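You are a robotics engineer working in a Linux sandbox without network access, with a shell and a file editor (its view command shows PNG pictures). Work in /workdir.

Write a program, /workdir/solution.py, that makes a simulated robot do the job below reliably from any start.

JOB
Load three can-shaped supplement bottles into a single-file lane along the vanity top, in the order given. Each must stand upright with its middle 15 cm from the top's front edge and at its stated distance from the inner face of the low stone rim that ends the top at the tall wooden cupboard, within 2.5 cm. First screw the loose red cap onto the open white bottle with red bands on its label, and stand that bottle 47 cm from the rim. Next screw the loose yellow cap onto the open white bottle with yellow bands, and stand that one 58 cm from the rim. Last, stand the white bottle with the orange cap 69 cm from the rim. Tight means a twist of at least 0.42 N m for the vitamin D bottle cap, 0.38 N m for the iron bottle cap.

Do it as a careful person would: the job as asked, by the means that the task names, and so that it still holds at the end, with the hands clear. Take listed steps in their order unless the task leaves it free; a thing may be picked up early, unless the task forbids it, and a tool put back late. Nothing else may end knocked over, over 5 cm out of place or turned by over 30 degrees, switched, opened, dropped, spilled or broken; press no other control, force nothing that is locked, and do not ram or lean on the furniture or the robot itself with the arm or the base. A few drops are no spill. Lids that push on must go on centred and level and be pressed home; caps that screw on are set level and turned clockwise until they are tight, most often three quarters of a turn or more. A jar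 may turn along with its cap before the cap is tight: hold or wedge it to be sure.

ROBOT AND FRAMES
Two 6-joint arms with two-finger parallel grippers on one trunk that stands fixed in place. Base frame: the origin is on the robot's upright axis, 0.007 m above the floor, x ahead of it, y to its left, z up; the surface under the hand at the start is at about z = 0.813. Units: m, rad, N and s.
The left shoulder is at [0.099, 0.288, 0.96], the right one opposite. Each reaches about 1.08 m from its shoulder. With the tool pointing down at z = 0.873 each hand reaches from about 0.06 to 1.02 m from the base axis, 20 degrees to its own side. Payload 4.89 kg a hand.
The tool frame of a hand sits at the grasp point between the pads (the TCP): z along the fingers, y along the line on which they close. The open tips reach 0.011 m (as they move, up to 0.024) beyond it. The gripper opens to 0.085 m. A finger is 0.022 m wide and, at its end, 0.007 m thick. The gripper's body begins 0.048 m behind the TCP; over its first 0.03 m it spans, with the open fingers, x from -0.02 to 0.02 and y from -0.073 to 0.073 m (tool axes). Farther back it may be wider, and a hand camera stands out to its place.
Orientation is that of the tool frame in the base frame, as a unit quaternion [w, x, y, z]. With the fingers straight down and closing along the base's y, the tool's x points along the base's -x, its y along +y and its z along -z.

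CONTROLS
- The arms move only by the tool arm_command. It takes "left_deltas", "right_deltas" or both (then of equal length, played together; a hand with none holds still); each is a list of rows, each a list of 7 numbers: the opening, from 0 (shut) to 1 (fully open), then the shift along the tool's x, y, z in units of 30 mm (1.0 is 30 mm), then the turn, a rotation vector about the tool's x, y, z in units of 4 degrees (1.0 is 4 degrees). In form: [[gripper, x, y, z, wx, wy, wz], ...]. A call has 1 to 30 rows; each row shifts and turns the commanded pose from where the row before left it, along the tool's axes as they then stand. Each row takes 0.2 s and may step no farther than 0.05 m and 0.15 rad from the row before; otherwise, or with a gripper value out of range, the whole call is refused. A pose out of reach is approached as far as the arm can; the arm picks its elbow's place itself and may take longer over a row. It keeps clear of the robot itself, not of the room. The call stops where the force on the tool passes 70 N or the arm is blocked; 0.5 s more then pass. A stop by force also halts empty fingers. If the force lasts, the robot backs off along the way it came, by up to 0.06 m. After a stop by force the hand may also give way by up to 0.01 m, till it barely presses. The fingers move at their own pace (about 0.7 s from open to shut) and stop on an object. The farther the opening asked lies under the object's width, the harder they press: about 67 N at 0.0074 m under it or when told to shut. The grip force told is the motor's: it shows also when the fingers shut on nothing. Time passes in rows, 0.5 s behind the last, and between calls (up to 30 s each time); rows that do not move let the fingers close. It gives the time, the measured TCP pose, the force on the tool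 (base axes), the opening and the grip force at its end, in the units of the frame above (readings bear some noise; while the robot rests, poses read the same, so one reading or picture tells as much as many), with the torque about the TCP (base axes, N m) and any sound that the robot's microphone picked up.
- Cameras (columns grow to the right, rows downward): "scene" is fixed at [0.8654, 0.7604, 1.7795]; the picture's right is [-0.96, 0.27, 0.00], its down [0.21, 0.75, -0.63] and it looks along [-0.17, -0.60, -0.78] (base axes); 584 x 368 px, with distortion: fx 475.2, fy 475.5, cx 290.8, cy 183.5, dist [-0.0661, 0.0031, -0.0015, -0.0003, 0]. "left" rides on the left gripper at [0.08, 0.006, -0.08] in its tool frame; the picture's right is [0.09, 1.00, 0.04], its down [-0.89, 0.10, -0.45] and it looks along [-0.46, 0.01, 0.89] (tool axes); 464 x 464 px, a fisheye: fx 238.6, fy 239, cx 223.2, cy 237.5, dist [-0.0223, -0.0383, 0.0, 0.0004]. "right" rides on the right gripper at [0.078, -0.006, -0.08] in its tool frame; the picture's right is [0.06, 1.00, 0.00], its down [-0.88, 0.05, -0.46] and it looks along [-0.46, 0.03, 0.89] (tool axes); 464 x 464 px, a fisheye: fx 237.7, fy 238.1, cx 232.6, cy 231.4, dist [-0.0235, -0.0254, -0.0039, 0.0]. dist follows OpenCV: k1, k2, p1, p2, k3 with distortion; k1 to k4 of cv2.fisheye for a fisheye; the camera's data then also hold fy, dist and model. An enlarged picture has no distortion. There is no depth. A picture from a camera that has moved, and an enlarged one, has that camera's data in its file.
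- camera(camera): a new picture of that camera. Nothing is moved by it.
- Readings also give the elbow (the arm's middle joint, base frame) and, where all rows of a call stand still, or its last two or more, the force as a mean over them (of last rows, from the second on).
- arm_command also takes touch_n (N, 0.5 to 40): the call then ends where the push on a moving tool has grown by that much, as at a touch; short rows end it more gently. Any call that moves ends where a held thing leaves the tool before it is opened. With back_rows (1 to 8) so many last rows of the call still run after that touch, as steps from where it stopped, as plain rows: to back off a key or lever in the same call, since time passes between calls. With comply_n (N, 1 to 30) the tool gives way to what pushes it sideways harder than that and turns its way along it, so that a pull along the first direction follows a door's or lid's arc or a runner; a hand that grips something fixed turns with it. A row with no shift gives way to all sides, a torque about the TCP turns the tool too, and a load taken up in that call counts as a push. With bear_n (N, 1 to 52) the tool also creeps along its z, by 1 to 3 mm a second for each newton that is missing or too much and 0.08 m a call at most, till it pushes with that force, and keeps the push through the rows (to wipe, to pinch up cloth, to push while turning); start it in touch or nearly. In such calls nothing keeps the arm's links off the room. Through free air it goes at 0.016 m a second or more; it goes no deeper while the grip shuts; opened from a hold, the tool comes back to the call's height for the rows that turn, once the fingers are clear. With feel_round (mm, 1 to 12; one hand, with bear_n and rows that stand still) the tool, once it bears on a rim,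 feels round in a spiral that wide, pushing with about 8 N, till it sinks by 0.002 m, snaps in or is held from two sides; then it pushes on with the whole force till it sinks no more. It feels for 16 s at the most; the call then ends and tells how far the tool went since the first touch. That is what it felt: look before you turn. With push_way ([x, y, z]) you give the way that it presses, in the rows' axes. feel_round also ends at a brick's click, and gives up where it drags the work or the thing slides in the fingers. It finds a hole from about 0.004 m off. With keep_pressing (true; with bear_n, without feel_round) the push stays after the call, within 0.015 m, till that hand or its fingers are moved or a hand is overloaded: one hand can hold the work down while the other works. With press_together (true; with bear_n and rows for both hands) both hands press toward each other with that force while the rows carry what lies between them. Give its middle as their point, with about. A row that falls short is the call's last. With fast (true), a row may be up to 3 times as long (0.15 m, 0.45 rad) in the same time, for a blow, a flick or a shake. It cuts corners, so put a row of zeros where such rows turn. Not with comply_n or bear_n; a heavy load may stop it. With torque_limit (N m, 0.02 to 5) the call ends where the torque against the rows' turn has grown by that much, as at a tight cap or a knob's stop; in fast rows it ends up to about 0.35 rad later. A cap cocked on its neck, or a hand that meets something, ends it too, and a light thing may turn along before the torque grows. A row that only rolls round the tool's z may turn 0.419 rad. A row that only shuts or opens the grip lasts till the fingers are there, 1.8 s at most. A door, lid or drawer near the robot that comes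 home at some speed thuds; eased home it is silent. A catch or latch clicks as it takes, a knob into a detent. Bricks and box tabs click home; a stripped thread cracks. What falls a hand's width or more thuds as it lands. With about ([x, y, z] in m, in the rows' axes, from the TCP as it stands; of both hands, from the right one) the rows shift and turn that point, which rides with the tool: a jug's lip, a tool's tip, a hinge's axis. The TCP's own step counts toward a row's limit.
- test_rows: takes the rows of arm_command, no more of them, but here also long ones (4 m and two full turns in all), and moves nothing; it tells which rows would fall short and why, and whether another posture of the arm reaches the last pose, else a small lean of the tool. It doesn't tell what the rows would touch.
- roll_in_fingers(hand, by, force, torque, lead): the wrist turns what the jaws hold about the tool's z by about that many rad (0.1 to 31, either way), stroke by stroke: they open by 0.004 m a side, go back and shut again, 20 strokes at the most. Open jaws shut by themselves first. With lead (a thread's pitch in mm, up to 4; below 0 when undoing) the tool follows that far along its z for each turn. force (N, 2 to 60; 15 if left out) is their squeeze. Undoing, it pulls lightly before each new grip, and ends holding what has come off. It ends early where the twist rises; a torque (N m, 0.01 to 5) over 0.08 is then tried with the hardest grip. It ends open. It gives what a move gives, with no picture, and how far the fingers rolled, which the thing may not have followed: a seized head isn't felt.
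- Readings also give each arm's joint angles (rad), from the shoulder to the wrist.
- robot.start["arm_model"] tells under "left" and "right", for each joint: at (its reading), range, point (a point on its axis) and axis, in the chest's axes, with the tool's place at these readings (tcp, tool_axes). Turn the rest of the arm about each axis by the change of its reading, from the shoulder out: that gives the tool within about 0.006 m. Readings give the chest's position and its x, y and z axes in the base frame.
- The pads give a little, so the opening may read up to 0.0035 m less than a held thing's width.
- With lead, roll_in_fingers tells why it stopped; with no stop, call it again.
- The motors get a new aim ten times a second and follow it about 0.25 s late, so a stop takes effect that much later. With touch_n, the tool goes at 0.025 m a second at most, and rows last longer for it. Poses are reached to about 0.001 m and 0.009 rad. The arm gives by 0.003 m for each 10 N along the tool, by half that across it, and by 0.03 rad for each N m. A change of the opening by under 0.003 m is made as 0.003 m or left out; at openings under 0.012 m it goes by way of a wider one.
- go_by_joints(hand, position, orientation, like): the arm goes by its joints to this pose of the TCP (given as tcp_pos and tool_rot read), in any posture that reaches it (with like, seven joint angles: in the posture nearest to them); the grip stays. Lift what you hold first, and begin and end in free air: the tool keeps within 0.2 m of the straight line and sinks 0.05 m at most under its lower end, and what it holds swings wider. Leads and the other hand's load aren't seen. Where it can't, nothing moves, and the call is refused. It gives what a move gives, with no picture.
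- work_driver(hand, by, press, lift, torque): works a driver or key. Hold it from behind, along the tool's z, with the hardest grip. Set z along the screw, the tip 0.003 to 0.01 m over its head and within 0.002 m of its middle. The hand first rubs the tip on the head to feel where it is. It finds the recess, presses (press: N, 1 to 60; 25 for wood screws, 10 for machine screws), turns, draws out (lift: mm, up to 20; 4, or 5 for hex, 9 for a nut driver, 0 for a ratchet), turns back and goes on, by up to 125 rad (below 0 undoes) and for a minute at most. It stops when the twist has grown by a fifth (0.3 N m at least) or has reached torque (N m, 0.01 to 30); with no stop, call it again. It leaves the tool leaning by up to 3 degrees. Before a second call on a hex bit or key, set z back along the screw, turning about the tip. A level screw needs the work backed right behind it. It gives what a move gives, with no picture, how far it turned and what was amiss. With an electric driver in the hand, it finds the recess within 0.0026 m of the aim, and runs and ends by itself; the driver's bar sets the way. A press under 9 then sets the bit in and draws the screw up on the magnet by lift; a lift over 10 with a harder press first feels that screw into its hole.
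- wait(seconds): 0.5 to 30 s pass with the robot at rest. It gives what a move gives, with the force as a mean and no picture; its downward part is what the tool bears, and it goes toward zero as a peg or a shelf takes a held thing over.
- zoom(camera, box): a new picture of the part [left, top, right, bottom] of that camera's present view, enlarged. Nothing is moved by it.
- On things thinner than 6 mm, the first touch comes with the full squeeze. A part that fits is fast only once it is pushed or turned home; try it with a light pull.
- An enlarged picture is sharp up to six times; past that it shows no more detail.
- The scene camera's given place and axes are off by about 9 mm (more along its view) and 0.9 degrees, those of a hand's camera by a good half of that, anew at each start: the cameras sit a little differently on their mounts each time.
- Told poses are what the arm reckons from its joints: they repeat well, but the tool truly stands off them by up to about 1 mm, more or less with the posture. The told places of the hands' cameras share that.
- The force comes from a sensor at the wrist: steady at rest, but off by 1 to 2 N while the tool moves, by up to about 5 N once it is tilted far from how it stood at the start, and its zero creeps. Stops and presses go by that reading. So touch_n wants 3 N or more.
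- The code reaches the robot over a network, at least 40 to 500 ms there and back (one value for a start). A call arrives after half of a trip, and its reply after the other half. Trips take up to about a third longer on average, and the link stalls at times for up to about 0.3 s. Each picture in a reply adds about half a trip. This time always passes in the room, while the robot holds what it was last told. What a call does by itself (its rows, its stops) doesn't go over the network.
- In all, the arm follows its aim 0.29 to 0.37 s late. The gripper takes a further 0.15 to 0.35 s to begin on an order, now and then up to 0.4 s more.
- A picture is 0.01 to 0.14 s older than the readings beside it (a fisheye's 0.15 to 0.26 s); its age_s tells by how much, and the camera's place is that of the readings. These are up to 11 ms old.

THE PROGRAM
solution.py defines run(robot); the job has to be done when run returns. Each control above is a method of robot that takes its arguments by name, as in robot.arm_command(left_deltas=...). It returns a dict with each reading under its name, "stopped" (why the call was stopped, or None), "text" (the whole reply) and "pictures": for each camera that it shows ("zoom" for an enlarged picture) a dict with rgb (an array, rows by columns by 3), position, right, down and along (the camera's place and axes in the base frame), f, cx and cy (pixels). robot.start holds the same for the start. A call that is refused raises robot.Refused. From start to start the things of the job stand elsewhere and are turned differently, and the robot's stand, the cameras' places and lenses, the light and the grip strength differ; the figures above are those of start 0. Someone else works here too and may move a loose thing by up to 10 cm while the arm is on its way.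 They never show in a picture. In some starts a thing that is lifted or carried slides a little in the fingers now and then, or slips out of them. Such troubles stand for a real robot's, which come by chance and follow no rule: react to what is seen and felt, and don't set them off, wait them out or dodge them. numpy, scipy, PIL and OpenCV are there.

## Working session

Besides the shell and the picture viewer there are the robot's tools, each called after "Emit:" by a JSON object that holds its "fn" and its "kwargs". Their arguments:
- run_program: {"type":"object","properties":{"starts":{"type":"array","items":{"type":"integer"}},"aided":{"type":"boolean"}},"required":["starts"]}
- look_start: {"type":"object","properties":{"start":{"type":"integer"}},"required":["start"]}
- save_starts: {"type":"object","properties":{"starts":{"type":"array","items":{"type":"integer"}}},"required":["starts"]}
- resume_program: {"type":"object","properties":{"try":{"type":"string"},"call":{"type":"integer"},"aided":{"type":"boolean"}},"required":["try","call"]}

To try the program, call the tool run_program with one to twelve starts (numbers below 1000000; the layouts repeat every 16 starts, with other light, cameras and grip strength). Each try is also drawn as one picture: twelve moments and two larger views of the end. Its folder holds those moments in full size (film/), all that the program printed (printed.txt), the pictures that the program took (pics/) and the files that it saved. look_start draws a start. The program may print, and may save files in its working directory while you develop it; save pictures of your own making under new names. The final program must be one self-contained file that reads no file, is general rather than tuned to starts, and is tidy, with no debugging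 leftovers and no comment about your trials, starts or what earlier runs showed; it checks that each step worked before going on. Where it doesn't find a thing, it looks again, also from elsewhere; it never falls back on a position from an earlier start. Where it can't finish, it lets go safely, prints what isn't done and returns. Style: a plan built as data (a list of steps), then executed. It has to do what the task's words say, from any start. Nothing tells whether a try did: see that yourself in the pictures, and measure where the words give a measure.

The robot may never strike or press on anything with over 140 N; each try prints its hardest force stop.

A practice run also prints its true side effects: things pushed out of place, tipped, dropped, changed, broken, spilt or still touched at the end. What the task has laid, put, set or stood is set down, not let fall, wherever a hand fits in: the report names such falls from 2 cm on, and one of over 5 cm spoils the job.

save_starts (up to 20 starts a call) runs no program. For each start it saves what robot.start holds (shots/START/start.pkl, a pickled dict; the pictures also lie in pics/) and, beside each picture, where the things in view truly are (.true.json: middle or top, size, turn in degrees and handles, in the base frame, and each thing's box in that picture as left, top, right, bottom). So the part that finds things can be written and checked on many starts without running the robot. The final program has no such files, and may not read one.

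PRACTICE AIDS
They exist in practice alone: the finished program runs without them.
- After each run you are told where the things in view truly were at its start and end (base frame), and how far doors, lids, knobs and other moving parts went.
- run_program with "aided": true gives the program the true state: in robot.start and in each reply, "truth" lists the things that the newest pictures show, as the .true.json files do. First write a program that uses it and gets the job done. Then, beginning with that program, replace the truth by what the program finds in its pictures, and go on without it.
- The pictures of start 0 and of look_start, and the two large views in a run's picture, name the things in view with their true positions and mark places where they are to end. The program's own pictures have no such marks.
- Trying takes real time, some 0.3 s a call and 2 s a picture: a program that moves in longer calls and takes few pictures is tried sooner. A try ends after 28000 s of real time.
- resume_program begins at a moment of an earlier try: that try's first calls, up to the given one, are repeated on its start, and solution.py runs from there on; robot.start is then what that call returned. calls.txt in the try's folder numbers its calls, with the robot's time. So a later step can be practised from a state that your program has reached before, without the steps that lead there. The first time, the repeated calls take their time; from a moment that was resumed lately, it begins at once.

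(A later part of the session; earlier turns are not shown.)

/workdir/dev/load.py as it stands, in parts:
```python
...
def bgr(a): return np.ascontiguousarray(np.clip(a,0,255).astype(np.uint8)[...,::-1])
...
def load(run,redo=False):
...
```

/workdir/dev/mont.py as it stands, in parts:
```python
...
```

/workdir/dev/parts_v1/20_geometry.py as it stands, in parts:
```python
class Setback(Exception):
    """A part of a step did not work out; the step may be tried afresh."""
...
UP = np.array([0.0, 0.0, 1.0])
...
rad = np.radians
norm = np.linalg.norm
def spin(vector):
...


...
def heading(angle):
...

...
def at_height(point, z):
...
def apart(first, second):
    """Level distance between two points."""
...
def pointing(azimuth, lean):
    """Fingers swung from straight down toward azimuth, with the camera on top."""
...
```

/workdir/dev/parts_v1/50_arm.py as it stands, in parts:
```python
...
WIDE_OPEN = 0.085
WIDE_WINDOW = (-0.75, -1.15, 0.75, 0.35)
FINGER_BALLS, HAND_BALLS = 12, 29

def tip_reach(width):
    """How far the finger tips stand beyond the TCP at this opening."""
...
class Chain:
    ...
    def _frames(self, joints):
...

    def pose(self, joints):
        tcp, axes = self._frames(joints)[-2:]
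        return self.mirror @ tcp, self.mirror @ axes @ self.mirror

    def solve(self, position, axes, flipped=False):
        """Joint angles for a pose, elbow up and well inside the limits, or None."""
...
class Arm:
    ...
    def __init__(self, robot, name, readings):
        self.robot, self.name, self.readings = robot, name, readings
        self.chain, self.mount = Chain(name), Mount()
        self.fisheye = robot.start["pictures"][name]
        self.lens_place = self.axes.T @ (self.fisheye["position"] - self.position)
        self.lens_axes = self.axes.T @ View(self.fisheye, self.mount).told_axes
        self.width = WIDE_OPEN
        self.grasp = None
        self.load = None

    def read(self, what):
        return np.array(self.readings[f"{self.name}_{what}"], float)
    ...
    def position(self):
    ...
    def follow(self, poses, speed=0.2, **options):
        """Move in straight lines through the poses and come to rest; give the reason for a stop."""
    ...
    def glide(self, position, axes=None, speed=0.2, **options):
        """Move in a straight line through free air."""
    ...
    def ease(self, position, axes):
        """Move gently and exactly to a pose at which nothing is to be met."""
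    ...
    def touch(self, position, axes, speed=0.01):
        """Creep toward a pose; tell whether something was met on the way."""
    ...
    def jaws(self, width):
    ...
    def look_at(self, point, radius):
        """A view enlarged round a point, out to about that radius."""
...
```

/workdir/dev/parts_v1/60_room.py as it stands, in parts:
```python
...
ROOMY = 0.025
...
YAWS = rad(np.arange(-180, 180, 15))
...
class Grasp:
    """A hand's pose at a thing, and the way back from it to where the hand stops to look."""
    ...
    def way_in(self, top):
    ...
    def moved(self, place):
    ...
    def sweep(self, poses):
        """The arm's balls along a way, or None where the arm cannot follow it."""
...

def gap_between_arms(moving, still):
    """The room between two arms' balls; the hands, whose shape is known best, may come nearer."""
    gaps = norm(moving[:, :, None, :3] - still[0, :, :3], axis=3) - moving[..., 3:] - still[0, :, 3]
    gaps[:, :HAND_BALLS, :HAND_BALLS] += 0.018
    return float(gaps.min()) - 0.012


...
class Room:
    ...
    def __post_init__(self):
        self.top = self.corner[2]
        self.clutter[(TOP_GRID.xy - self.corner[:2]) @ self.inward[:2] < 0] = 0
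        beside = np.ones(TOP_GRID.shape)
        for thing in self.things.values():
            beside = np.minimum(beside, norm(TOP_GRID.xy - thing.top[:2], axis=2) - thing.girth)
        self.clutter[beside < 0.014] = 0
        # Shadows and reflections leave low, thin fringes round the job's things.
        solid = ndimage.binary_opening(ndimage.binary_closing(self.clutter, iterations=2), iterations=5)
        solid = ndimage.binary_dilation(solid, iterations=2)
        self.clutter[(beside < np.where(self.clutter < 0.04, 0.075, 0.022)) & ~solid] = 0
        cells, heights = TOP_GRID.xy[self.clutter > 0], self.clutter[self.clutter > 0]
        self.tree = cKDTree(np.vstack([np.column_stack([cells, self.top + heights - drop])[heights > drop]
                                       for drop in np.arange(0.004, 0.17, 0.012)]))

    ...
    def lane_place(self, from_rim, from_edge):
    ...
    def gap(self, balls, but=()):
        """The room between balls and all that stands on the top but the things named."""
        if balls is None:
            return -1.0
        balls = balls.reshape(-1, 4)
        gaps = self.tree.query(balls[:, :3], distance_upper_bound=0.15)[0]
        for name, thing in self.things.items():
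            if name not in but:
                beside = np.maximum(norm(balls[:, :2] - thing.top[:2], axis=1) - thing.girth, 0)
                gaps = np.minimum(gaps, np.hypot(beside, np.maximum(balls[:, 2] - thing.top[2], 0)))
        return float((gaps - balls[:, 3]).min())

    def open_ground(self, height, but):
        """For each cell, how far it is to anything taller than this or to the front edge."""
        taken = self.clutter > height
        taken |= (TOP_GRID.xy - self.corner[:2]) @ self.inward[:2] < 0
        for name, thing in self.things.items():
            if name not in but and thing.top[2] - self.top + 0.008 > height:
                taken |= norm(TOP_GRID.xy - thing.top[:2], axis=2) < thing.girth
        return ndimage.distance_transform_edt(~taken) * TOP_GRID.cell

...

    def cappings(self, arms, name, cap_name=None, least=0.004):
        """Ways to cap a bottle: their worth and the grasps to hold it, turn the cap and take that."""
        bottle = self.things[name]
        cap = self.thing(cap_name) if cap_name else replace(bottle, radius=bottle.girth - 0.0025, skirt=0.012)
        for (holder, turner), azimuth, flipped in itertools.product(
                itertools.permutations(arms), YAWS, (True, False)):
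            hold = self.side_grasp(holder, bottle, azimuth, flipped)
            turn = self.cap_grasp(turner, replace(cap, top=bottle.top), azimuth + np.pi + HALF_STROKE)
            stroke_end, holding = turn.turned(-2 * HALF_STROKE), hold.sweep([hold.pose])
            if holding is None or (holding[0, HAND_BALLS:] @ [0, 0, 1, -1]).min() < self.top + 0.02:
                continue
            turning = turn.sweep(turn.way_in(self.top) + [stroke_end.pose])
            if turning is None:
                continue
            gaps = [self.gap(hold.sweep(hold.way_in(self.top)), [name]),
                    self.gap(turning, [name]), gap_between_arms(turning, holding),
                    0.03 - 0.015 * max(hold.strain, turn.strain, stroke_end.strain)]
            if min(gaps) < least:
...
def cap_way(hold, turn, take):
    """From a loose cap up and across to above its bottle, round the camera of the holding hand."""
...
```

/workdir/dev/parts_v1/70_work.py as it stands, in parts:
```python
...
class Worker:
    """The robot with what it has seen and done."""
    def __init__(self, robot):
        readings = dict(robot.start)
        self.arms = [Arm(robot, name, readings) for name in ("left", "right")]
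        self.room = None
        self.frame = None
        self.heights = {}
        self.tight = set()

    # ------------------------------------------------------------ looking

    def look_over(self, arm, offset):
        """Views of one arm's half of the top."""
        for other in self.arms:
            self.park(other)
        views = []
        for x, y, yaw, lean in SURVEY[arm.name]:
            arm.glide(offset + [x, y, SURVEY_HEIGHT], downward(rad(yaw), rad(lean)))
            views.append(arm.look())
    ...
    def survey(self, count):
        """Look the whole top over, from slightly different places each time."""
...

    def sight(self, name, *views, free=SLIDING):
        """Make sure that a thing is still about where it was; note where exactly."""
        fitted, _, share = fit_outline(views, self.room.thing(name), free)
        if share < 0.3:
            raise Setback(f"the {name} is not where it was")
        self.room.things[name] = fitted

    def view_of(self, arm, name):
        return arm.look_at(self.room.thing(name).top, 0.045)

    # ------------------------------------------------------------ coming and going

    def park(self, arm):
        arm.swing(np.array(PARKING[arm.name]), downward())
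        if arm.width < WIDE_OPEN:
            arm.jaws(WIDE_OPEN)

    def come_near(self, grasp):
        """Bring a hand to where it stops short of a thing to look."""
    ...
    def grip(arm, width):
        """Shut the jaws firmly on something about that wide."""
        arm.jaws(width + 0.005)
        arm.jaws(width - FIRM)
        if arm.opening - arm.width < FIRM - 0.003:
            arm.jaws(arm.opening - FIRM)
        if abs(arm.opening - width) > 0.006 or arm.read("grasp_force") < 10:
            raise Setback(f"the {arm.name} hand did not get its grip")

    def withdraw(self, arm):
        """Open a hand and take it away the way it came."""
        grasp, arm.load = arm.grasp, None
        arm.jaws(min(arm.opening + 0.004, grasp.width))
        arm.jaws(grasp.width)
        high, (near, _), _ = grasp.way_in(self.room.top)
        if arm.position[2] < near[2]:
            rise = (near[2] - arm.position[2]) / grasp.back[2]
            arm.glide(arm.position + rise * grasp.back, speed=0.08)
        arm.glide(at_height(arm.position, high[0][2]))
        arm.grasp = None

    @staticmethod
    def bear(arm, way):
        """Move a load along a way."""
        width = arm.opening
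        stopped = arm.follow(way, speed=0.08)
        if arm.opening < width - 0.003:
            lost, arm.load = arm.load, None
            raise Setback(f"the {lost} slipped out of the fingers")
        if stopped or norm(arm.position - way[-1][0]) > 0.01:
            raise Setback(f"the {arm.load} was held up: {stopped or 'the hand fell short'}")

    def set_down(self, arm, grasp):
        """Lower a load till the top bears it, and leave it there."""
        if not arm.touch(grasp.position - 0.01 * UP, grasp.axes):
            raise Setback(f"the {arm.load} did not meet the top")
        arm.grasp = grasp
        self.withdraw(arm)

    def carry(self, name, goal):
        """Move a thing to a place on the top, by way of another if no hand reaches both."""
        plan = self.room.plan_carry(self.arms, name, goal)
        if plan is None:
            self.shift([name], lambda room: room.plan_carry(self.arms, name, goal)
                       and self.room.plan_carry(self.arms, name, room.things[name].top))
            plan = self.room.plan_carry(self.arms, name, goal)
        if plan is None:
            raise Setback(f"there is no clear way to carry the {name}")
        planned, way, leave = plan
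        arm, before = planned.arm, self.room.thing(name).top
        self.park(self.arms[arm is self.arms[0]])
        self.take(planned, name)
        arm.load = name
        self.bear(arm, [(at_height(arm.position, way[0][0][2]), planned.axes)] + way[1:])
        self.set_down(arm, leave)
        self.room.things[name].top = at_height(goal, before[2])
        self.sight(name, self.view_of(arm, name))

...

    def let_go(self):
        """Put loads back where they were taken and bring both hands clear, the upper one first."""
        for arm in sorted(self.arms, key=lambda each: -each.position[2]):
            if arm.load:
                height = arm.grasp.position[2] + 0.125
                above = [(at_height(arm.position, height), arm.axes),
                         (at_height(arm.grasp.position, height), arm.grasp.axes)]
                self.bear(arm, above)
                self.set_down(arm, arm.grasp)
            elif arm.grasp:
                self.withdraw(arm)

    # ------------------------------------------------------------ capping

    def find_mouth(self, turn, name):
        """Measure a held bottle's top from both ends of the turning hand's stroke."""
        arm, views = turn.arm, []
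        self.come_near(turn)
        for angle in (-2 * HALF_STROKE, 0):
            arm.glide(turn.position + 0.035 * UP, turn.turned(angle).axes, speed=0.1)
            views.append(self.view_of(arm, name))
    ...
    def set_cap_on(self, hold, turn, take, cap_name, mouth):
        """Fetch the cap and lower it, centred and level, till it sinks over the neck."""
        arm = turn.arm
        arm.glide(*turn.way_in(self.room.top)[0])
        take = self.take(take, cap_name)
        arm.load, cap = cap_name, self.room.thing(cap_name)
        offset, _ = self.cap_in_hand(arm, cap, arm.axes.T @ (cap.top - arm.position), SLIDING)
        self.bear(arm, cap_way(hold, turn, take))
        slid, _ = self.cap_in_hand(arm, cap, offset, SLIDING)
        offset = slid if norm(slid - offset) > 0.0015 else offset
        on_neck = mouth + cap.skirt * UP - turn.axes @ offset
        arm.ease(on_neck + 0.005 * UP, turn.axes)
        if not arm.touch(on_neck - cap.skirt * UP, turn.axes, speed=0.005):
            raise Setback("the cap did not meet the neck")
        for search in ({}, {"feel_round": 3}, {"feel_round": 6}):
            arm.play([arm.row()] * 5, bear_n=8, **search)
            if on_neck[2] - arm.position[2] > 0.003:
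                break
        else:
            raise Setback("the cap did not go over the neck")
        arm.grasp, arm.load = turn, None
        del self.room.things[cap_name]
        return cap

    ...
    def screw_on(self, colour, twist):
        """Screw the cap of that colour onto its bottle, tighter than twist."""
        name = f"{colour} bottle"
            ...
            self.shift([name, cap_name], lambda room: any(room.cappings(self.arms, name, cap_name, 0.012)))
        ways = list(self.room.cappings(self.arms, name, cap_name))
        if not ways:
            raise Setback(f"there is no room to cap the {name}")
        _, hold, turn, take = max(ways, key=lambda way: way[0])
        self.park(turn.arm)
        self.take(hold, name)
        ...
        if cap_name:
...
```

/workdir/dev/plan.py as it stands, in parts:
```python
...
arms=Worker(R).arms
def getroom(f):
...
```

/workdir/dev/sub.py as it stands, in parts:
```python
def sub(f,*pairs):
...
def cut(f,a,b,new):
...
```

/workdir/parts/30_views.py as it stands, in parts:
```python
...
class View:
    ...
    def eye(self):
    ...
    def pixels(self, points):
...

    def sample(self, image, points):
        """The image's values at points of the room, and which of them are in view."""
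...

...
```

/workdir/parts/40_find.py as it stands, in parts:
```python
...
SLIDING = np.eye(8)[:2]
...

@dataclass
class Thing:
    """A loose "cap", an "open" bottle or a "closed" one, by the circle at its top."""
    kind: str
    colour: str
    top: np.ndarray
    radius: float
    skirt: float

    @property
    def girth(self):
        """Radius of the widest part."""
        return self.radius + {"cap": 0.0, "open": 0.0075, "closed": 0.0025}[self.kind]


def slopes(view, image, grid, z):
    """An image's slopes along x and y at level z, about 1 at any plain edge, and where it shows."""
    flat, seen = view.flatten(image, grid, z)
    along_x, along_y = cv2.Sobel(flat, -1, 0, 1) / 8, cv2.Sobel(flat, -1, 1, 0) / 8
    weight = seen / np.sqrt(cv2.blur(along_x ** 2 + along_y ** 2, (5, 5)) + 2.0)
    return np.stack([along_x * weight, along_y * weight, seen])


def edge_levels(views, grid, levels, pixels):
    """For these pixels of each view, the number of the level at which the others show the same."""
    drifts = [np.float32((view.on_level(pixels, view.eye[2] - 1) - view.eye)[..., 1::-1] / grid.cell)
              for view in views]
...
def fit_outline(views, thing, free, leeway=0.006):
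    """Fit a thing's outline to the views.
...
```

```bash
cd /workdir && python - <<'E'
import glob,cv2,numpy as np
T=[]
for d in sorted(glob.glob('/workdir/runs/01[23]*')):
    p=sorted(glob.glob(d+'/pics/*scene.png'))
    if len(p)<2: continue
    a,b=[cv2.GaussianBlur(cv2.imread(x).astype(np.float32),(0,0),1) for x in(p[0],p[-1])]
    b*=np.median(a/(b+1),axis=(0,1))
    m=np.abs(a-b).max(2)>28; im=cv2.imread(p[-1]); im[m]=im[m]//2+np.uint8([0,127,0])
    im=cv2.resize(im[40:,20:],None,fx=.72,fy=.72,interpolation=cv2.INTER_AREA); cv2.putText(im,d[18:],(4,14),0,.5,(0,0,255),1); T.append(im)
T=T[:12]; cv2.imwrite('view/a.jpg',np.vstack([np.hstack(T[i:i+4]) for i in range(0,12,4)]))
E
```

```text
(no output)
```

View /workdir/view/a.jpg

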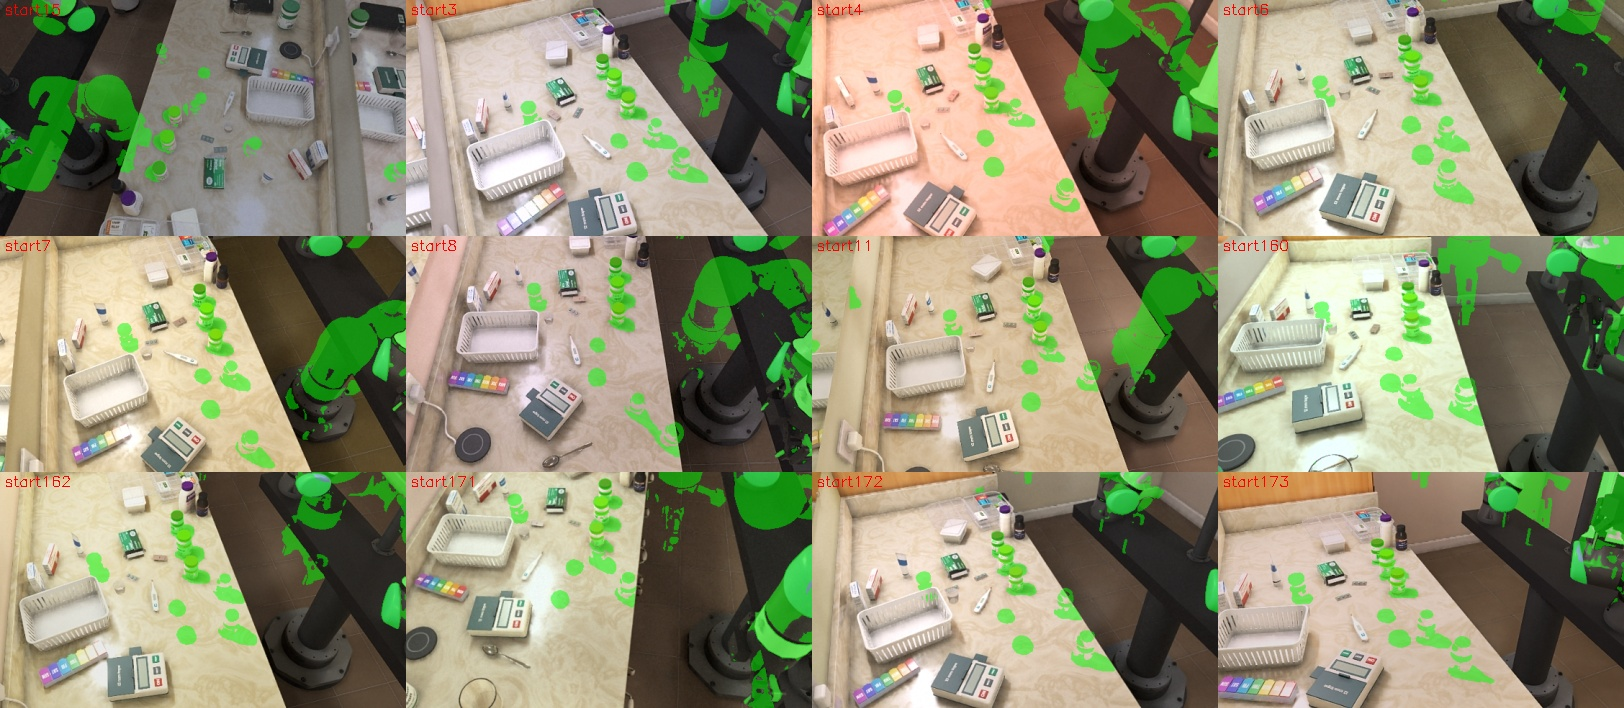

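```bash
cd /workdir && grep -h -A1 "set_cap_on/bear" runs/01[0-3]*/log.txt | grep " fit " | sed 's/.*d_mm//' | awk '{printf "%s; ", $0}' | sed 's/r 0.0[0-9]* tilt 0.0 share//g'; echo; python - <<'E'
exec(open('dev/sub.py').read())
f='parts/30_views.py'
sub(f,'''    def sample(self, image, points):''','''    def mask_balls(self, balls, within):
        """Mark what balls (x, y, z, radius) that are nearer than within may cover."""
        depths = (balls[:, :3] - self.eye) @ self.told_axes[:, 2]
        for pixel, depth, radius in zip(self.pixels(balls[:, :3]), depths, balls[:, 3]):
            if radius < depth < within:
                size = int(self.lens[0, 0] * radius / depth)
                cv2.circle(self.clear, (int(pixel[0]), int(pixel[1])), size, 0, -1)

    def sample(self, image, points):''')
f='parts/40_find.py'
cut(f,'@dataclass\nclass Thing','def slopes','''@dataclass
class Thing:
    """One of the job's things, by the circle at its top.

    Its kind is "cap", "upturned" (a cap on its back), "open" or "closed" (standing bottles)
    or "lying" (a closed bottle on its side, with its cap toward azimuth).
    """
    kind: str
    colour: str
    top: np.ndarray
    radius: float
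    skirt: float
    azimuth: float = 0.0

    @property
    def girth(self):
        """Radius of the widest part."""
        return self.radius + {"open": 0.0075, "closed": 0.0025, "lying": 0.0025}.get(self.kind, 0)

    @property
    def footprint(self):
        """Radius of the ground that it covers."""
        return self.girth * (2 if self.kind == "lying" else 1)


''')
f='parts/50_arm.py'
sub(f,'FINGER_BALLS, HAND_BALLS = 12, 29','HAND_BALLS = 29','''    def pose(self, joints):
        tcp, axes = self._frames(joints)[-2:]
        return self.mirror @ tcp, self.mirror @ axes @ self.mirror

''','','''        self.load = None
''','''        self.load = None
        self.way = []
''','''    @property
    def balls(self):
        return self.chain''','''    @property
    def holds(self):
        """Whether something keeps the jaws from the width they were told."""
        return self.opening - self.width > 0.0015 and self.read("grasp_force") > 5

    @property
    def balls(self):
        return self.chain''')
f='parts/60_room.py'
sub(f,'axis=2) - thing.girth)','axis=2) - thing.footprint)','axis=1) - thing.girth, 0)','axis=1) - thing.footprint, 0)','axis=2) < thing.girth','axis=2) < thing.footprint',
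'''    def cappings(''','''    def quarter_turns(self, arm, thing, azimuth, axes):
        """Grasps before and after each quarter turn that rolls a fallen thing upright."""
        ahead, foot = heading(azimuth), at_height(thing.top, self.top)
        quarter = spin(np.cross(ahead, UP) * np.pi / 2)
        if thing.kind == "lying":
            middle, offset = foot + 0.01 * ahead, -0.004 * axes[:, 2]
            turns = [(thing.girth, 2.1 * thing.girth, offset)]
        else:
            # A corner of each finger tip takes the cap, so that the tips clear the top.
            middle, short = foot, tip_reach(2 * thing.girth) * axes[:, 2]
            turns = [(thing.skirt / 2, thing.girth, 0.0035 * UP - 0.007 * ahead - short),
                     (thing.girth, thing.skirt / 2, 0.0035 * ahead - 0.007 * UP - short)]
        width = min(2 * thing.girth + 0.03, WIDE_OPEN)
        return [[Grasp(arm, middle + height * UP, turn @ offset, turn @ axes, width, 0.08 * UP)
                 for height, turn in ((before, np.eye(3)), (after, quarter))]
                for before, after, offset in turns]

    def rightings(self, arms, name):
        """Ways to right a fallen thing where it lies: their worth and their quarter turns."""
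        thing = self.things[name]
        azimuths, leans = ([thing.azimuth], (15, 30, 45, 60)) if thing.kind == "lying" else (YAWS, [45])
        for arm, azimuth, lean, roll in itertools.product(arms, azimuths, rad(leans), (0, np.pi)):
            axes = pointing(azimuth + np.pi, lean) @ spin([0, 0, roll])
            turns = self.quarter_turns(arm, thing, azimuth, axes)
            take, leave = turns[0][0], turns[-1][1]
            balls = take.sweep(take.way_in(self.top) + leave.way_in(self.top)[::-1])
            if balls is not None and lowest(balls[:, FINGER_BALLS:]) > self.top + 0.008:
                gap = min(self.gap(balls, [name]), ROOMY)
                if gap > 0.002:
                    yield gap - 0.004 * (take.strain + leave.strain), turns

    def cappings(''','''(holding[0, HAND_BALLS:] @ [0, 0, 1, -1]).min() <''','''lowest(holding[:, HAND_BALLS:]) <''',
'''def gap_between_arms(''','''def lowest(balls):
    return float((balls[..., 2] - balls[..., 3]).min())


def gap_between_arms(''')
sub('parts/50_arm.py','HAND_BALLS = 29','FINGER_BALLS, HAND_BALLS = 12, 29')
f='parts/70_work.py'
cut(f,'    def sight(','    # ------------------------------------------------------------ coming','''    def sight(self, name, *views, free=SLIDING):
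        """Make sure that a thing is still about where it was; note where exactly."""
        thing = self.room.thing(name)
        fitted, _, share = fit_outline(views, thing, free, 0.014)
        if share < 0.62 or apart(fitted.top, thing.top) > 0.009:
            raise Setback(f"the {name} is not where it was")
        self.room.things[name] = fitted

    def view_of(self, arm, name):
        """A close view of a thing, less what the other arm may hide of it."""
        top = self.room.thing(name).top
        view = arm.look_at(top, 0.045)
        view.mask_balls(self.other(arm).balls, norm(top - view.eye) - 0.01)
        return view

''')
sub(f,'''    # ------------------------------------------------------------ looking
''','''    def other(self, arm):
        return self.arms[arm is self.arms[0]]

    # ------------------------------------------------------------ looking
''','self.park(self.arms[arm is self.arms[0]])','self.park(self.other(arm))',
'''> 0.006 or arm.read("grasp_force") < 10:''','''> 0.006 or not arm.holds:''')
cut(f,'    def withdraw(','    def carry(','''    def withdraw(self, arm):
        """Open a hand and take it away the way it came."""
        grasp, arm.load = arm.grasp, None
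        arm.jaws(min(arm.opening + 0.004, grasp.width))
        arm.jaws(grasp.width)
        (high, _), (near, _), _ = grasp.way_in(self.room.top)
        if arm.position[2] < near[2]:
            back = arm.axes @ grasp.axes.T @ grasp.back if grasp.back[:2].any() else UP
            arm.glide(arm.position + back * (near[2] - arm.position[2]) / back[2], speed=0.08)
        arm.glide(at_height(arm.position, high[2]))
        arm.grasp = None

    @staticmethod
    def check_load(arm):
        if not arm.holds:
            raise Setback(f"the {arm.load} slipped out of the fingers")

    def bear(self, arm, name, way):
        """Move the thing in a hand along a way."""
        arm.load, arm.way = name, way
        stopped = arm.follow(way, speed=0.08)
        self.check_load(arm)
        if stopped or norm(arm.position - way[-1][0]) > 0.01:
            raise Setback(f"the {name} was held up: {stopped or 'the hand fell short'}")

    @staticmethod
    def set_down(arm, grasp):
        """Lower a load till the top bears it, and loosen the grip."""
        arm.touch(grasp.position - 0.008 * UP, grasp.axes)
        arm.grasp, arm.load = grasp, None
        arm.jaws(arm.opening + 0.006)

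    def put_back(self, arm):
        """Take a load back along its way and set it down; if that has failed, where it is."""
        way, arm.way = arm.way, []
        if way:
            detours = [norm(arm.position - start) + norm(arm.position - end) - norm(end - start)
                       for (start, _), (end, _) in zip(way, way[1:])]
            risen = at_height(arm.position, way[0][0][2]), arm.axes
            if arm.follow([risen] + way[np.argmin(detours)::-1], speed=0.08):
                raise Setback(f"the {arm.load} could not be taken back")
        self.set_down(arm, arm.grasp.moved(arm.position - arm.grasp.offset))

''')
sub(f,'''        arm.load = name
        self.bear(arm, [(at_height(arm.position, way[0][0][2]), planned.axes)] + way[1:])
        self.set_down(arm, leave)
''','''        self.bear(arm, name, [(at_height(arm.position, way[0][0][2]), planned.axes)] + way[1:])
        self.set_down(arm, leave)
        self.withdraw(arm)
''','''        arm.jaws(min(arm.opening + 0.004, grasp.width))
''','''        if arm.holds:
            arm.jaws(arm.opening + 0.006)
''')
cut(f,'    def let_go(','    # ------------------------------------------------------------ capping','''    def set_upright(self, name):
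        """Roll a fallen bottle or cap upright between the finger tips, by quarter turns."""
        _, turns = self.choose(self.room.rightings(self.arms, name), f"right the {name}")
        arm = turns[0][0].arm
        self.park(self.other(arm))
        self.come_near(turns[0][0])
        for take, leave in turns:
            arm.ease(*take.pose)
            arm.grasp = take
            self.grip(arm, 2 * self.room.thing(name).girth)
            self.bear(arm, name, [(end.position + 0.025 * UP, end.axes) for end in (take, leave)])
            self.set_down(arm, leave)
        self.withdraw(arm)

    def let_go(self):
        """Put loads back where they were taken and bring both hands clear, the upper one first."""
        for arm in sorted(self.arms, key=lambda each: (not each.load, -each.position[2])):
            if arm.load and arm.holds:
                self.put_back(arm)
            if arm.grasp:
                self.withdraw(arm)

''')
sub(f,'''    # ------------------------------------------------------------ looking
''','''    def choose(self, ways, purpose):
        """The way of most worth."""
        ways = list(ways)
        if not ways:
            raise Setback(f"there is no room to {purpose}")
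        return max(ways, key=lambda way: way[0])

    # ------------------------------------------------------------ looking
''','''        ways = list(self.room.cappings(self.arms, name, cap_name))
        if not ways:
            raise Setback(f"there is no room to cap the {name}")
        _, hold, turn, take = max(ways, key=lambda way: way[0])
''','''        ways = self.room.cappings(self.arms, name, cap_name)
        _, hold, turn, take = self.choose(ways, f"cap the {name}")
''','''        arm.load, cap = cap_name, self.room.thing(cap_name)
''','''        cap = self.room.thing(cap_name)
''','self.bear(arm, cap_way(hold, turn, take))','self.bear(arm, cap_name, cap_way(hold, turn, take))')
E
cat > dev/t_flip.py <<'E'

def lay(w,name):
    b=w.room.things[name]; best=[]
    for az in YAWS[::2]:
        w.room.things[name]=Thing('lying',b.colour,at_height(b.top-0.01*heading(az),w.room.top+.05),b.radius,b.skirt,az)
        best+=[(x[0]+.002*np.random.rand(),x[1],w.room.things[name]) for x in w.room.rightings(w.arms,name)]
    if not best: w.room.things[name]=b; print('cannot lay'); return
    _,turns,t=max(best,key=lambda x:x[0]); w.room.things[name]=t; print('laid',t.top,np.degrees(t.azimuth))
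    c=w.choose; w.choose=lambda *a:(0,[turns[0][::-1]]); w.set_upright(name); w.choose=c
def _run(robot):
    w=Worker(robot); w.survey(0)
    try:
        for n in('red cap','yellow cap'):
            w.room.things[n].kind='upturned'; w.set_upright(n)
        w.carry('orange bottle',w.room.lane_place(.58,.15)); lay(w,'orange bottle')
    except Setback as e: print(e); w.let_go()
    w.survey(1)
E
./mk.sh dev/debug.py dev/t_flip.py; cat > /tmp/s.py <<'E'
exec(open('/workdir/dev/plan.py').read())
for f in sorted(glob.glob('/workdir/runs/01[23]*/room0.pkl'))[::2]:
    r=getroom(f); o=[]
    for n in('red cap','yellow cap'):
        r.things[n].kind='upturned'; W=list(r.rightings(arms,n)); b=max(W,key=lambda w:w[0],default=None)
        o.append((len(W),b and (round(b[0],3),d(b[1][0][0]))))
    print(f[14:28],o)
for pair in b[1]:
    for g in pair: print(np.round((g.position+g.axes[:,2]*tip_reach(.048)-at_height(r.things[n].top,r.top))*1000,1),np.round(g.axes[:,2],2))
E
python /tmp/s.py
```

```text
 [-0.4  0.5  0. ]  0.64;  [-0.5  0.3  0. ]  0.97;  [ 0.4 -0.2  0. ]  0.61;  [-0.7  0.2  0. ]  0.68;  [ 0.2 -0.1  0. ]  0.97;  [0.  0.5 0. ]  0.94;  [0.  0.3 0. ]  0.97;  [ 0.2 -0.5  0. ]  0.84;  [-0.3 -3.6  0. ]  0.56;  [0.  0.6 0. ]  0.94;  [0.5 0.3 0. ]  1.0;  [-0.4  0.3  0. ]  0.74;  [ 0.1 -0.2  0. ]  0.94;  [-0.1  0.1  0. ]  0.59;  [-0. -0.  0.]  0.71;  [-0.6  0.7  0. ]  0.62;  [0.1 0.3 0. ]  0.94;  [ 0.1 -0.   0. ]  0.58;  [0.1 0.  0. ]  0.97;  [ 0.2 -0.6  0. ]  0.74;  [-0.   0.3  0. ]  1.0;  [ 0.2 -0.2  0. ]  0.88;  [0.1 0.4 0. ]  0.97;  [ 0.1 -0.3  0. ]  0.88;  [ 0.2 -0.4  0. ]  0.97;  [ 0.5 -0.2  0. ]  0.61;  [-0.1 -0.2  0. ]  1.0;  [-0.1 -0.4  0. ]  0.94;  [0.1 0.1 0. ]  0.94;  [-0.4  0.3  0. ]  0.82;  [-0.2 -0.3  0. ]  0.94;  [-0.1 -0.2  0. ]  0.81;  [-0.4  0.   0. ]  0.97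; 
1612 solution.py
012_start15/ro [(0, None), (12, (0.017, 'l yaw60 lean45 f0 st0.4'))]
012_start4/roo [(12, (0.02, 'r yaw-60 lean45 f0 st0.4')), (18, (0.022, 'l yaw-75 lean45 f0 st0.5'))]
012_start7/roo [(0, None), (10, (0.005, 'l yaw135 lean45 f0 st0.8'))]
013_start11/ro [(0, None), (14, (0.011, 'l yaw-75 lean45 f0 st0.4'))]
013_start162/r [(12, (0.012, 'r yaw-60 lean45 f0 st0.5')), (12, (0.019, 'l yaw60 lean45 f0 st0.4'))]
013_start172/r [(14, (0.021, 'r yaw-60 lean45 f0 st0.4')), (16, (0.022, 'l yaw-105 lean45 f0 st0.4'))]
013_start2/roo [(12, (0.009, 'r yaw-60 lean45 f0 st0.5')), (12, (0.019, 'l yaw60 lean45 f0 st0.4'))]
[3.5 6.1 9.7] [ 0.35  0.61 -0.71]
[ 1.7  3.  17.1] [-0.35 -0.61 -0.71]
[-1.7 -3.  17.1] [ 0.35  0.61 -0.71]
[-3.5 -6.1  9.7] [-0.35 -0.61 -0.71]
```

Emit:
{"fn": "run_program", "kwargs": {"starts": [4,162,172]}}

```text
start 4: the program ran to its end; ended at 344 s after 178 calls; force stops 0; side effects: none; picture: runs/014_start4/film.png
truly, at the start (base frame, m): 
truly, at the end (base frame, m): iron bottle middle [0.59, 0.01, 0.87], turned -91.0 degrees; middle of the vanity top top [0.843, 0.001, 0.83], turned -97.0 degrees; vitamin D bottle middle [0.592, 0.322, 0.874], turned -120.0 degrees; vitamin C bottle middle [0.934, -0.18, 0.867], turned -92.0 degrees; antacid flip lid middle [0.536, -0.39, 0.95], turned to -0.0 degrees (shut 0.0, open 165.0); antacid bottle cap middle [0.536, -0.39, 0.943], turned -154.0 degrees; cough syrup cap middle [0.498, -0.338, 0.918], turned -175.0 degrees; cream carton scrap middle [0.5, -0.478, 0.895], turned 1.0 degrees; caplet blister middle [0.491, -0.483, 0.884], turned -88.0 degrees; antacid bottle middle [0.536, -0.39, 0.888], turned -154.0 degrees; cough syrup bottle middle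 [0.498, -0.338, 0.877], turned -175.0 degrees; cotton swab middle [0.485, -0.547, 0.869], turned -91.0 degrees; cold sore gel tube middle [0.504, -0.546, 0.873], turned -2.0 degrees; medicine organizer case middle [0.544, -0.553, 0.88], turned -91.0 degrees; saline packet middle [0.603, -0.492, 0.884], turned 90.0 degrees; spare organizer case lid middle [0.54, -0.547, 0.863], turned to -0.0 degrees (shut 0.0, open 180.0)
truly, parts that move: antacid flip lid turns from 0 (shut) to 165 (open) degrees: -0 at the start, -0 to -0 on the way, -0 at the end; scale tare button slides from 0 (shut) to 2 (open) mm: -0 at the start, -0 to -0 on the way, -0 at the end; print key slides from 0 (shut) to 2 (open) mm: -0 at the start, -0 to -0 on the way, -0 at the end; next name key slides from 0 (shut) to 2 (open) mm: -0 at the start, -0 to -0 on the way, -0 at the end; printer power key slides from 0 (shut) to 2 (open) mm: -0 at the start, -0 to -0 on the way, -0 at the end; thermometer key slides from 0 (shut) to 2 (open) mm: -0 at the start, -0 to -0 on the way, -0 at the end; tape cover turns from 0 (shut) to 115 (open) degrees: -0 at the start, -0 to -0 on the way, -0 at the end; Monday lid turns from 0 (shut) to 125 (open) degrees: -0 at the start, -0 to -0 on the way, -0 at the end
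the right hand was held up: stopped in row 15 (right hand): the force on the tool changed by as much as was asked; the commanded pose now lies on the row's line, as far along as the tool got

start 162: the program ran to its end; ended at 538 s after 246 calls; force stops 0; side effects: vitamin c tipped; vitamin tab tipped; vitamin tab tipped; vitamin tab tipped; vitamin tab tipped; vitamin tab tipped; picture: runs/014_start162/film.png
truly, at the start (base frame, m): 
truly, at the end (base frame, m): iron bottle middle [0.586, 0.006, 0.856], turned 84.0 degrees; middle of the vanity top top [0.866, -0.026, 0.816], turned -96.0 degrees; vitamin D bottle middle [0.62, 0.142, 0.86], turned 127.0 degrees; vitamin C bottle middle [0.665, -0.202, 0.84], turned -90.0 degrees; cough syrup cap middle [0.517, -0.376, 0.905], turned -126.0 degrees; antacid flip lid middle [0.564, -0.421, 0.937], turned to -0.0 degrees (shut 0.0, open 165.0); antacid bottle cap middle [0.564, -0.421, 0.93], turned -153.0 degrees; cream carton scrap middle [0.528, -0.509, 0.882], turned 1.0 degrees; cough syrup bottle middle [0.517, -0.376, 0.863], turned -126.0 degrees; caplet blister middle [0.526, -0.508, 0.878], turned -93.0 degrees; caplet blister middle [0.519, -0.514, 0.871], turned -87.0 degrees; antacid bottle middle [0.564, -0.421, 0.875], turned -153.0 degrees; caplet blister middle [0.529, -0.508, 0.864], turned -80.0 degrees; cold sore gel tube middle [0.532, -0.577, 0.859], turned -1.0 degrees; medicine organizer case middle [0.573, -0.584, 0.867], turned -90.0 degrees; saline packet middle [0.631, -0.522, 0.87], turned 90.0 degrees
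truly, parts that move: antacid flip lid turns from 0 (shut) to 165 (open) degrees: -0 at the start, -0 to -0 on the way, -0 at the end; scale tare button slides from 0 (shut) to 2 (open) mm: -0 at the start, -0 to -0 on the way, -0 at the end; printer power key slides from 0 (shut) to 2 (open) mm: -0 at the start, -0 to -0 on the way, -0 at the end; next name key slides from 0 (shut) to 2 (open) mm: -0 at the start, -0 to -0 on the way, -0 at the end; print key slides from 0 (shut) to 2 (open) mm: -0 at the start, -0 to -0 on the way, -0 at the end; thermometer key slides from 0 (shut) to 2 (open) mm: -0 at the start, -0 to -0 on the way, -0 at the end; tape cover turns from 0 (shut) to 115 (open) degrees: -0 at the start, -0 to -0 on the way, -0 at the end; Monday lid turns from 0 (shut) to 125 (open) degrees: -0 at the start, -0 to -0 on the way, -0 at the end
laid [ 0.66229803 -0.20691451  0.86646168] -180.0

start 172: the program ran to its end; ended at 495 s after 246 calls; force stops 0; side effects: vitamin c tipped; vitamin tab tipped; vitamin tab tipped; vitamin tab tipped; vitamin tab tipped; vitamin tab tipped; picture: runs/014_start172/film.png
truly, at the start (base frame, m): iron bottle middle [0.551, 0.074, 0.858], turned -9.0 degrees; middle of the vanity top top [0.85, -0.008, 0.818], turned -93.0 degrees; vitamin D bottle middle [0.584, 0.253, 0.862], turned -117.0 degrees; vitamin C bottle middle [0.945, -0.182, 0.856], turned -103.0 degrees; antacid flip lid middle [0.563, -0.422, 0.939], turned to -0.0 degrees (shut 0.0, open 165.0); cough syrup cap middle [0.521, -0.373, 0.907], turned 159.0 degrees; antacid bottle cap middle [0.563, -0.422, 0.932], turned -102.0 degrees; cough syrup bottle middle [0.521, -0.373, 0.865], turned 159.0 degrees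; antacid bottle middle [0.563, -0.422, 0.877], turned -102.0 degrees; cream carton scrap middle [0.536, -0.507, 0.884], turned 4.0 degrees; caplet blister middle [0.535, -0.507, 0.88], turned -90.0 degrees; caplet blister middle [0.528, -0.513, 0.873], turned -84.0 degrees; caplet blister middle [0.538, -0.506, 0.866], turned -77.0 degrees; caplet blister middle [0.539, -0.504, 0.858], turned -101.0 degrees; saline packet middle [0.64, -0.515, 0.872], turned 93.0 degrees; softgel blister middle [0.747, -0.192, 0.822], turned -78.0 degrees
truly, at the end (base frame, m): iron bottle middle [0.551, 0.074, 0.858], turned -9.0 degrees; middle of the vanity top top [0.85, -0.008, 0.818], turned -93.0 degrees; vitamin D bottle middle [0.584, 0.253, 0.862], turned -117.0 degrees; vitamin C bottle middle [0.663, -0.199, 0.842], turned -121.0 degrees; antacid flip lid middle [0.563, -0.422, 0.939], turned to -0.0 degrees (shut 0.0, open 165.0); cough syrup cap middle [0.521, -0.373, 0.907], turned 159.0 degrees; antacid bottle cap middle [0.563, -0.422, 0.932], turned -102.0 degrees; cream carton scrap middle [0.536, -0.507, 0.884], turned 4.0 degrees; cough syrup bottle middle [0.521, -0.373, 0.865], turned 159.0 degrees; caplet blister middle [0.535, -0.507, 0.88], turned -90.0 degrees; caplet blister middle [0.528, -0.513, 0.873], turned -84.0 degrees; antacid bottle middle [0.563, -0.422, 0.877], turned -102.0 degrees; caplet blister middle [0.538, -0.506, 0.866], turned -77.0 degrees; caplet blister middle [0.539, -0.504, 0.858], turned -101.0 degrees; cotton swab middle [0.526, -0.577, 0.857], turned -87.0 degrees; cold sore gel tube middle [0.544, -0.575, 0.861], turned 2.0 degrees
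truly, parts that move: antacid flip lid turns from 0 (shut) to 165 (open) degrees: -0 at the start, -0 to -0 on the way, -0 at the end; scale tare button slides from 0 (shut) to 2 (open) mm: -0 at the start, -0 to -0 on the way, -0 at the end; print key slides from 0 (shut) to 2 (open) mm: -0 at the start, -0 to -0 on the way, -0 at the end; next name key slides from 0 (shut) to 2 (open) mm: -0 at the start, -0 to -0 on the way, -0 at the end; printer power key slides from 0 (shut) to 2 (open) mm: -0 at the start, -0 to -0 on the way, -0 at the end; thermometer key slides from 0 (shut) to 2 (open) mm: -0 at the start, -0 to -0 on the way, -0 at the end; tape cover turns from 0 (shut) to 115 (open) degrees: -0 at the start, -0 to -0 on the way, -0 at the end; Monday lid turns from 0 (shut) to 125 (open) degrees: -0 at the start, -0 to -0 on the way, -0 at the end
laid [ 0.65520664 -0.20308673  0.86888779] 150.0
```

```bash
cd /workdir && grep -A14 -m1 ROOM runs/014_start4/log.txt | cut -c1-170 | tail -13; grep -E "ROOM|fit  " runs/014_start162/log.txt | tail -8 | cut -c1-200; cat > /tmp/s.py <<'E'
exec(open('/workdir/dev/load.py').read())
rows=[]
for run,p in(('014_start162',[.665,-.202]),('014_start172',[.663,-.199])):
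    V,top=survey(run,1); th=pickle.load(open(f'/workdir/runs/{run}/room0.pkl','rb'))[2]
    for c in (th['red cap']['top'],th['yellow cap']['top'],np.r_[p,top+.024]):
        row=[]
        for v in sorted(V,key=lambda v:norm(v.eye-c)):
            x,y=v.pixels(c).astype(int)
            if 70<x<394 and 70<y<394 and v.clear[y,x]: row.append(bgr(v.rgb[y-70:y+70,x-70:x+70]))
        rows.append(np.hstack((row+[np.zeros((140,140,3),np.uint8)]*10)[:10]))
cv2.imwrite('/workdir/view/a.jpg',np.vstack(rows))
E
python /tmp/s.py
```

```text
 167.1 #85 set_upright/come_near/swing r [0.7159 0.0351 1.0404] o 0.0851 g 0.0 F [-0.2, -1.8, -2.7] Tz -0.11  
 170.1 #87 set_upright/come_near/jaws r [0.7159 0.035  1.0409] o 0.0733 g 0.1 F [0.2, -1.9, -2.4] Tz -0.07  
 173.1 #88 set_upright/come_near/glide r [0.7164 0.0353 0.936 ] o 0.0733 g 0.1 F [-0.3, -1.9, -2.2] Tz -0.09  
 178.2 #89 set_upright/ease/glide r [0.7161 0.0352 0.8571] o 0.0733 g 0.0 F [0.2, -1.7, -2.1] Tz -0.04 {'touch_n': 6} 
 180.2 #90 set_upright/grip/jaws r [0.7161 0.0352 0.8571] o 0.0484 g 0.0 F [0.1, -1.7, -2.1] Tz -0.05  
 182.0 #91 set_upright/grip/jaws r [0.7161 0.0352 0.8571] o 0.0436 g 42.7 F [0.1, -1.8, -1.9] Tz -0.07  
 186.8 #92 set_upright/bear r [0.7027 0.0582 0.8854] o 0.0436 g 42.6 F [-0.1, 0.0, 3.1] Tz 0.04  
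 190.6 #93 set_upright/set_down/touch r [0.7014 0.0592 0.8613] o 0.0436 g 42.9 F [-0.9, 0.5, 3.6] Tz 0.11 {'touch_n': 4} STOP the force on the tool changed by as much as 
 193.4 #95 set_upright/set_down/jaws r [0.7014 0.0592 0.8612] o 0.0497 g 0.1 F [-0.8, 0.5, 3.1] Tz 0.07  
 197.1 #96 set_upright/ease/glide r [0.7216 0.0265 0.8599] o 0.0497 g 0.1 F [0.3, -1.7, -2.2] Tz -0.04 {'touch_n': 6} STOP the force on the tool changed by as much as was
 198.2 SETBACK the right hand was held up: stopped in row 15 (right hand): the force on the tool changed by as much as was asked; the commanded pose now lies on the row's
 200.2 #98 let_go/withdraw/jaws r [0.7217 0.0264 0.8599] o 0.0727 g 0.2 F [0.2, -1.7, -2.1] Tz -0.05  
 203.3 #99 let_go/withdraw/glide r [0.7215 0.0263 0.9401] o 0.0727 g 0.1 F [0.4, -1.5, -2.2] Tz -0.03  
 518.8 fit  closed warm 35 4 top [ 1.1519 -0.1413  0.9007] d_mm [1.9 1.2 6.2] r 0.0192 tilt 0.0 share 0.37
 518.8 fit  closed warm 35 4 top [ 0.6984 -0.464   0.8774] d_mm [ 5.9 -9.  -8.1] r 0.0162 tilt 0.0 share 0.37
 518.8 fit  closed warm 35 4 top [ 1.1437 -0.2395  0.8872] d_mm [-3.8  3.   4.8] r 0.0146 tilt 0.0 share 0.31
 518.8 fit  closed warm 35 4 top [ 1.3201 -0.4007  0.8564] d_mm [172.6 -33.2 -26.1] r 0.1647 tilt 0.0 share 0.08
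 518.8 fit  cap yellow 35 4 top [0.7558 0.1197 0.8259] d_mm [ 0.8 -0.3  0.5] r 0.0238 tilt 0.0 share 1.0
 518.8 fit  cap red 35 4 top [0.7525 0.0163 0.8279] d_mm [ 2.5 -1.2  2.4] r 0.0218 tilt 0.0 share 0.99
 518.8 fit  cap yellow 35 4 top [ 0.6246 -0.1963  0.8154] d_mm [  2.1  -3.8 -19.1] r 0.0218 tilt 0.0 share 0.5
 518.8 ROOM [ 0.4402 -0.7665  0.8165] -6.1641 {'yellow bottle': ('open', [0.621, 0.142, 0.904]), 'red bottle': ('open', [0.587, 0.006, 0.896]), 'yellow cap': ('cap', [0.756, 0.12, 0.826]), 'red cap': 
```

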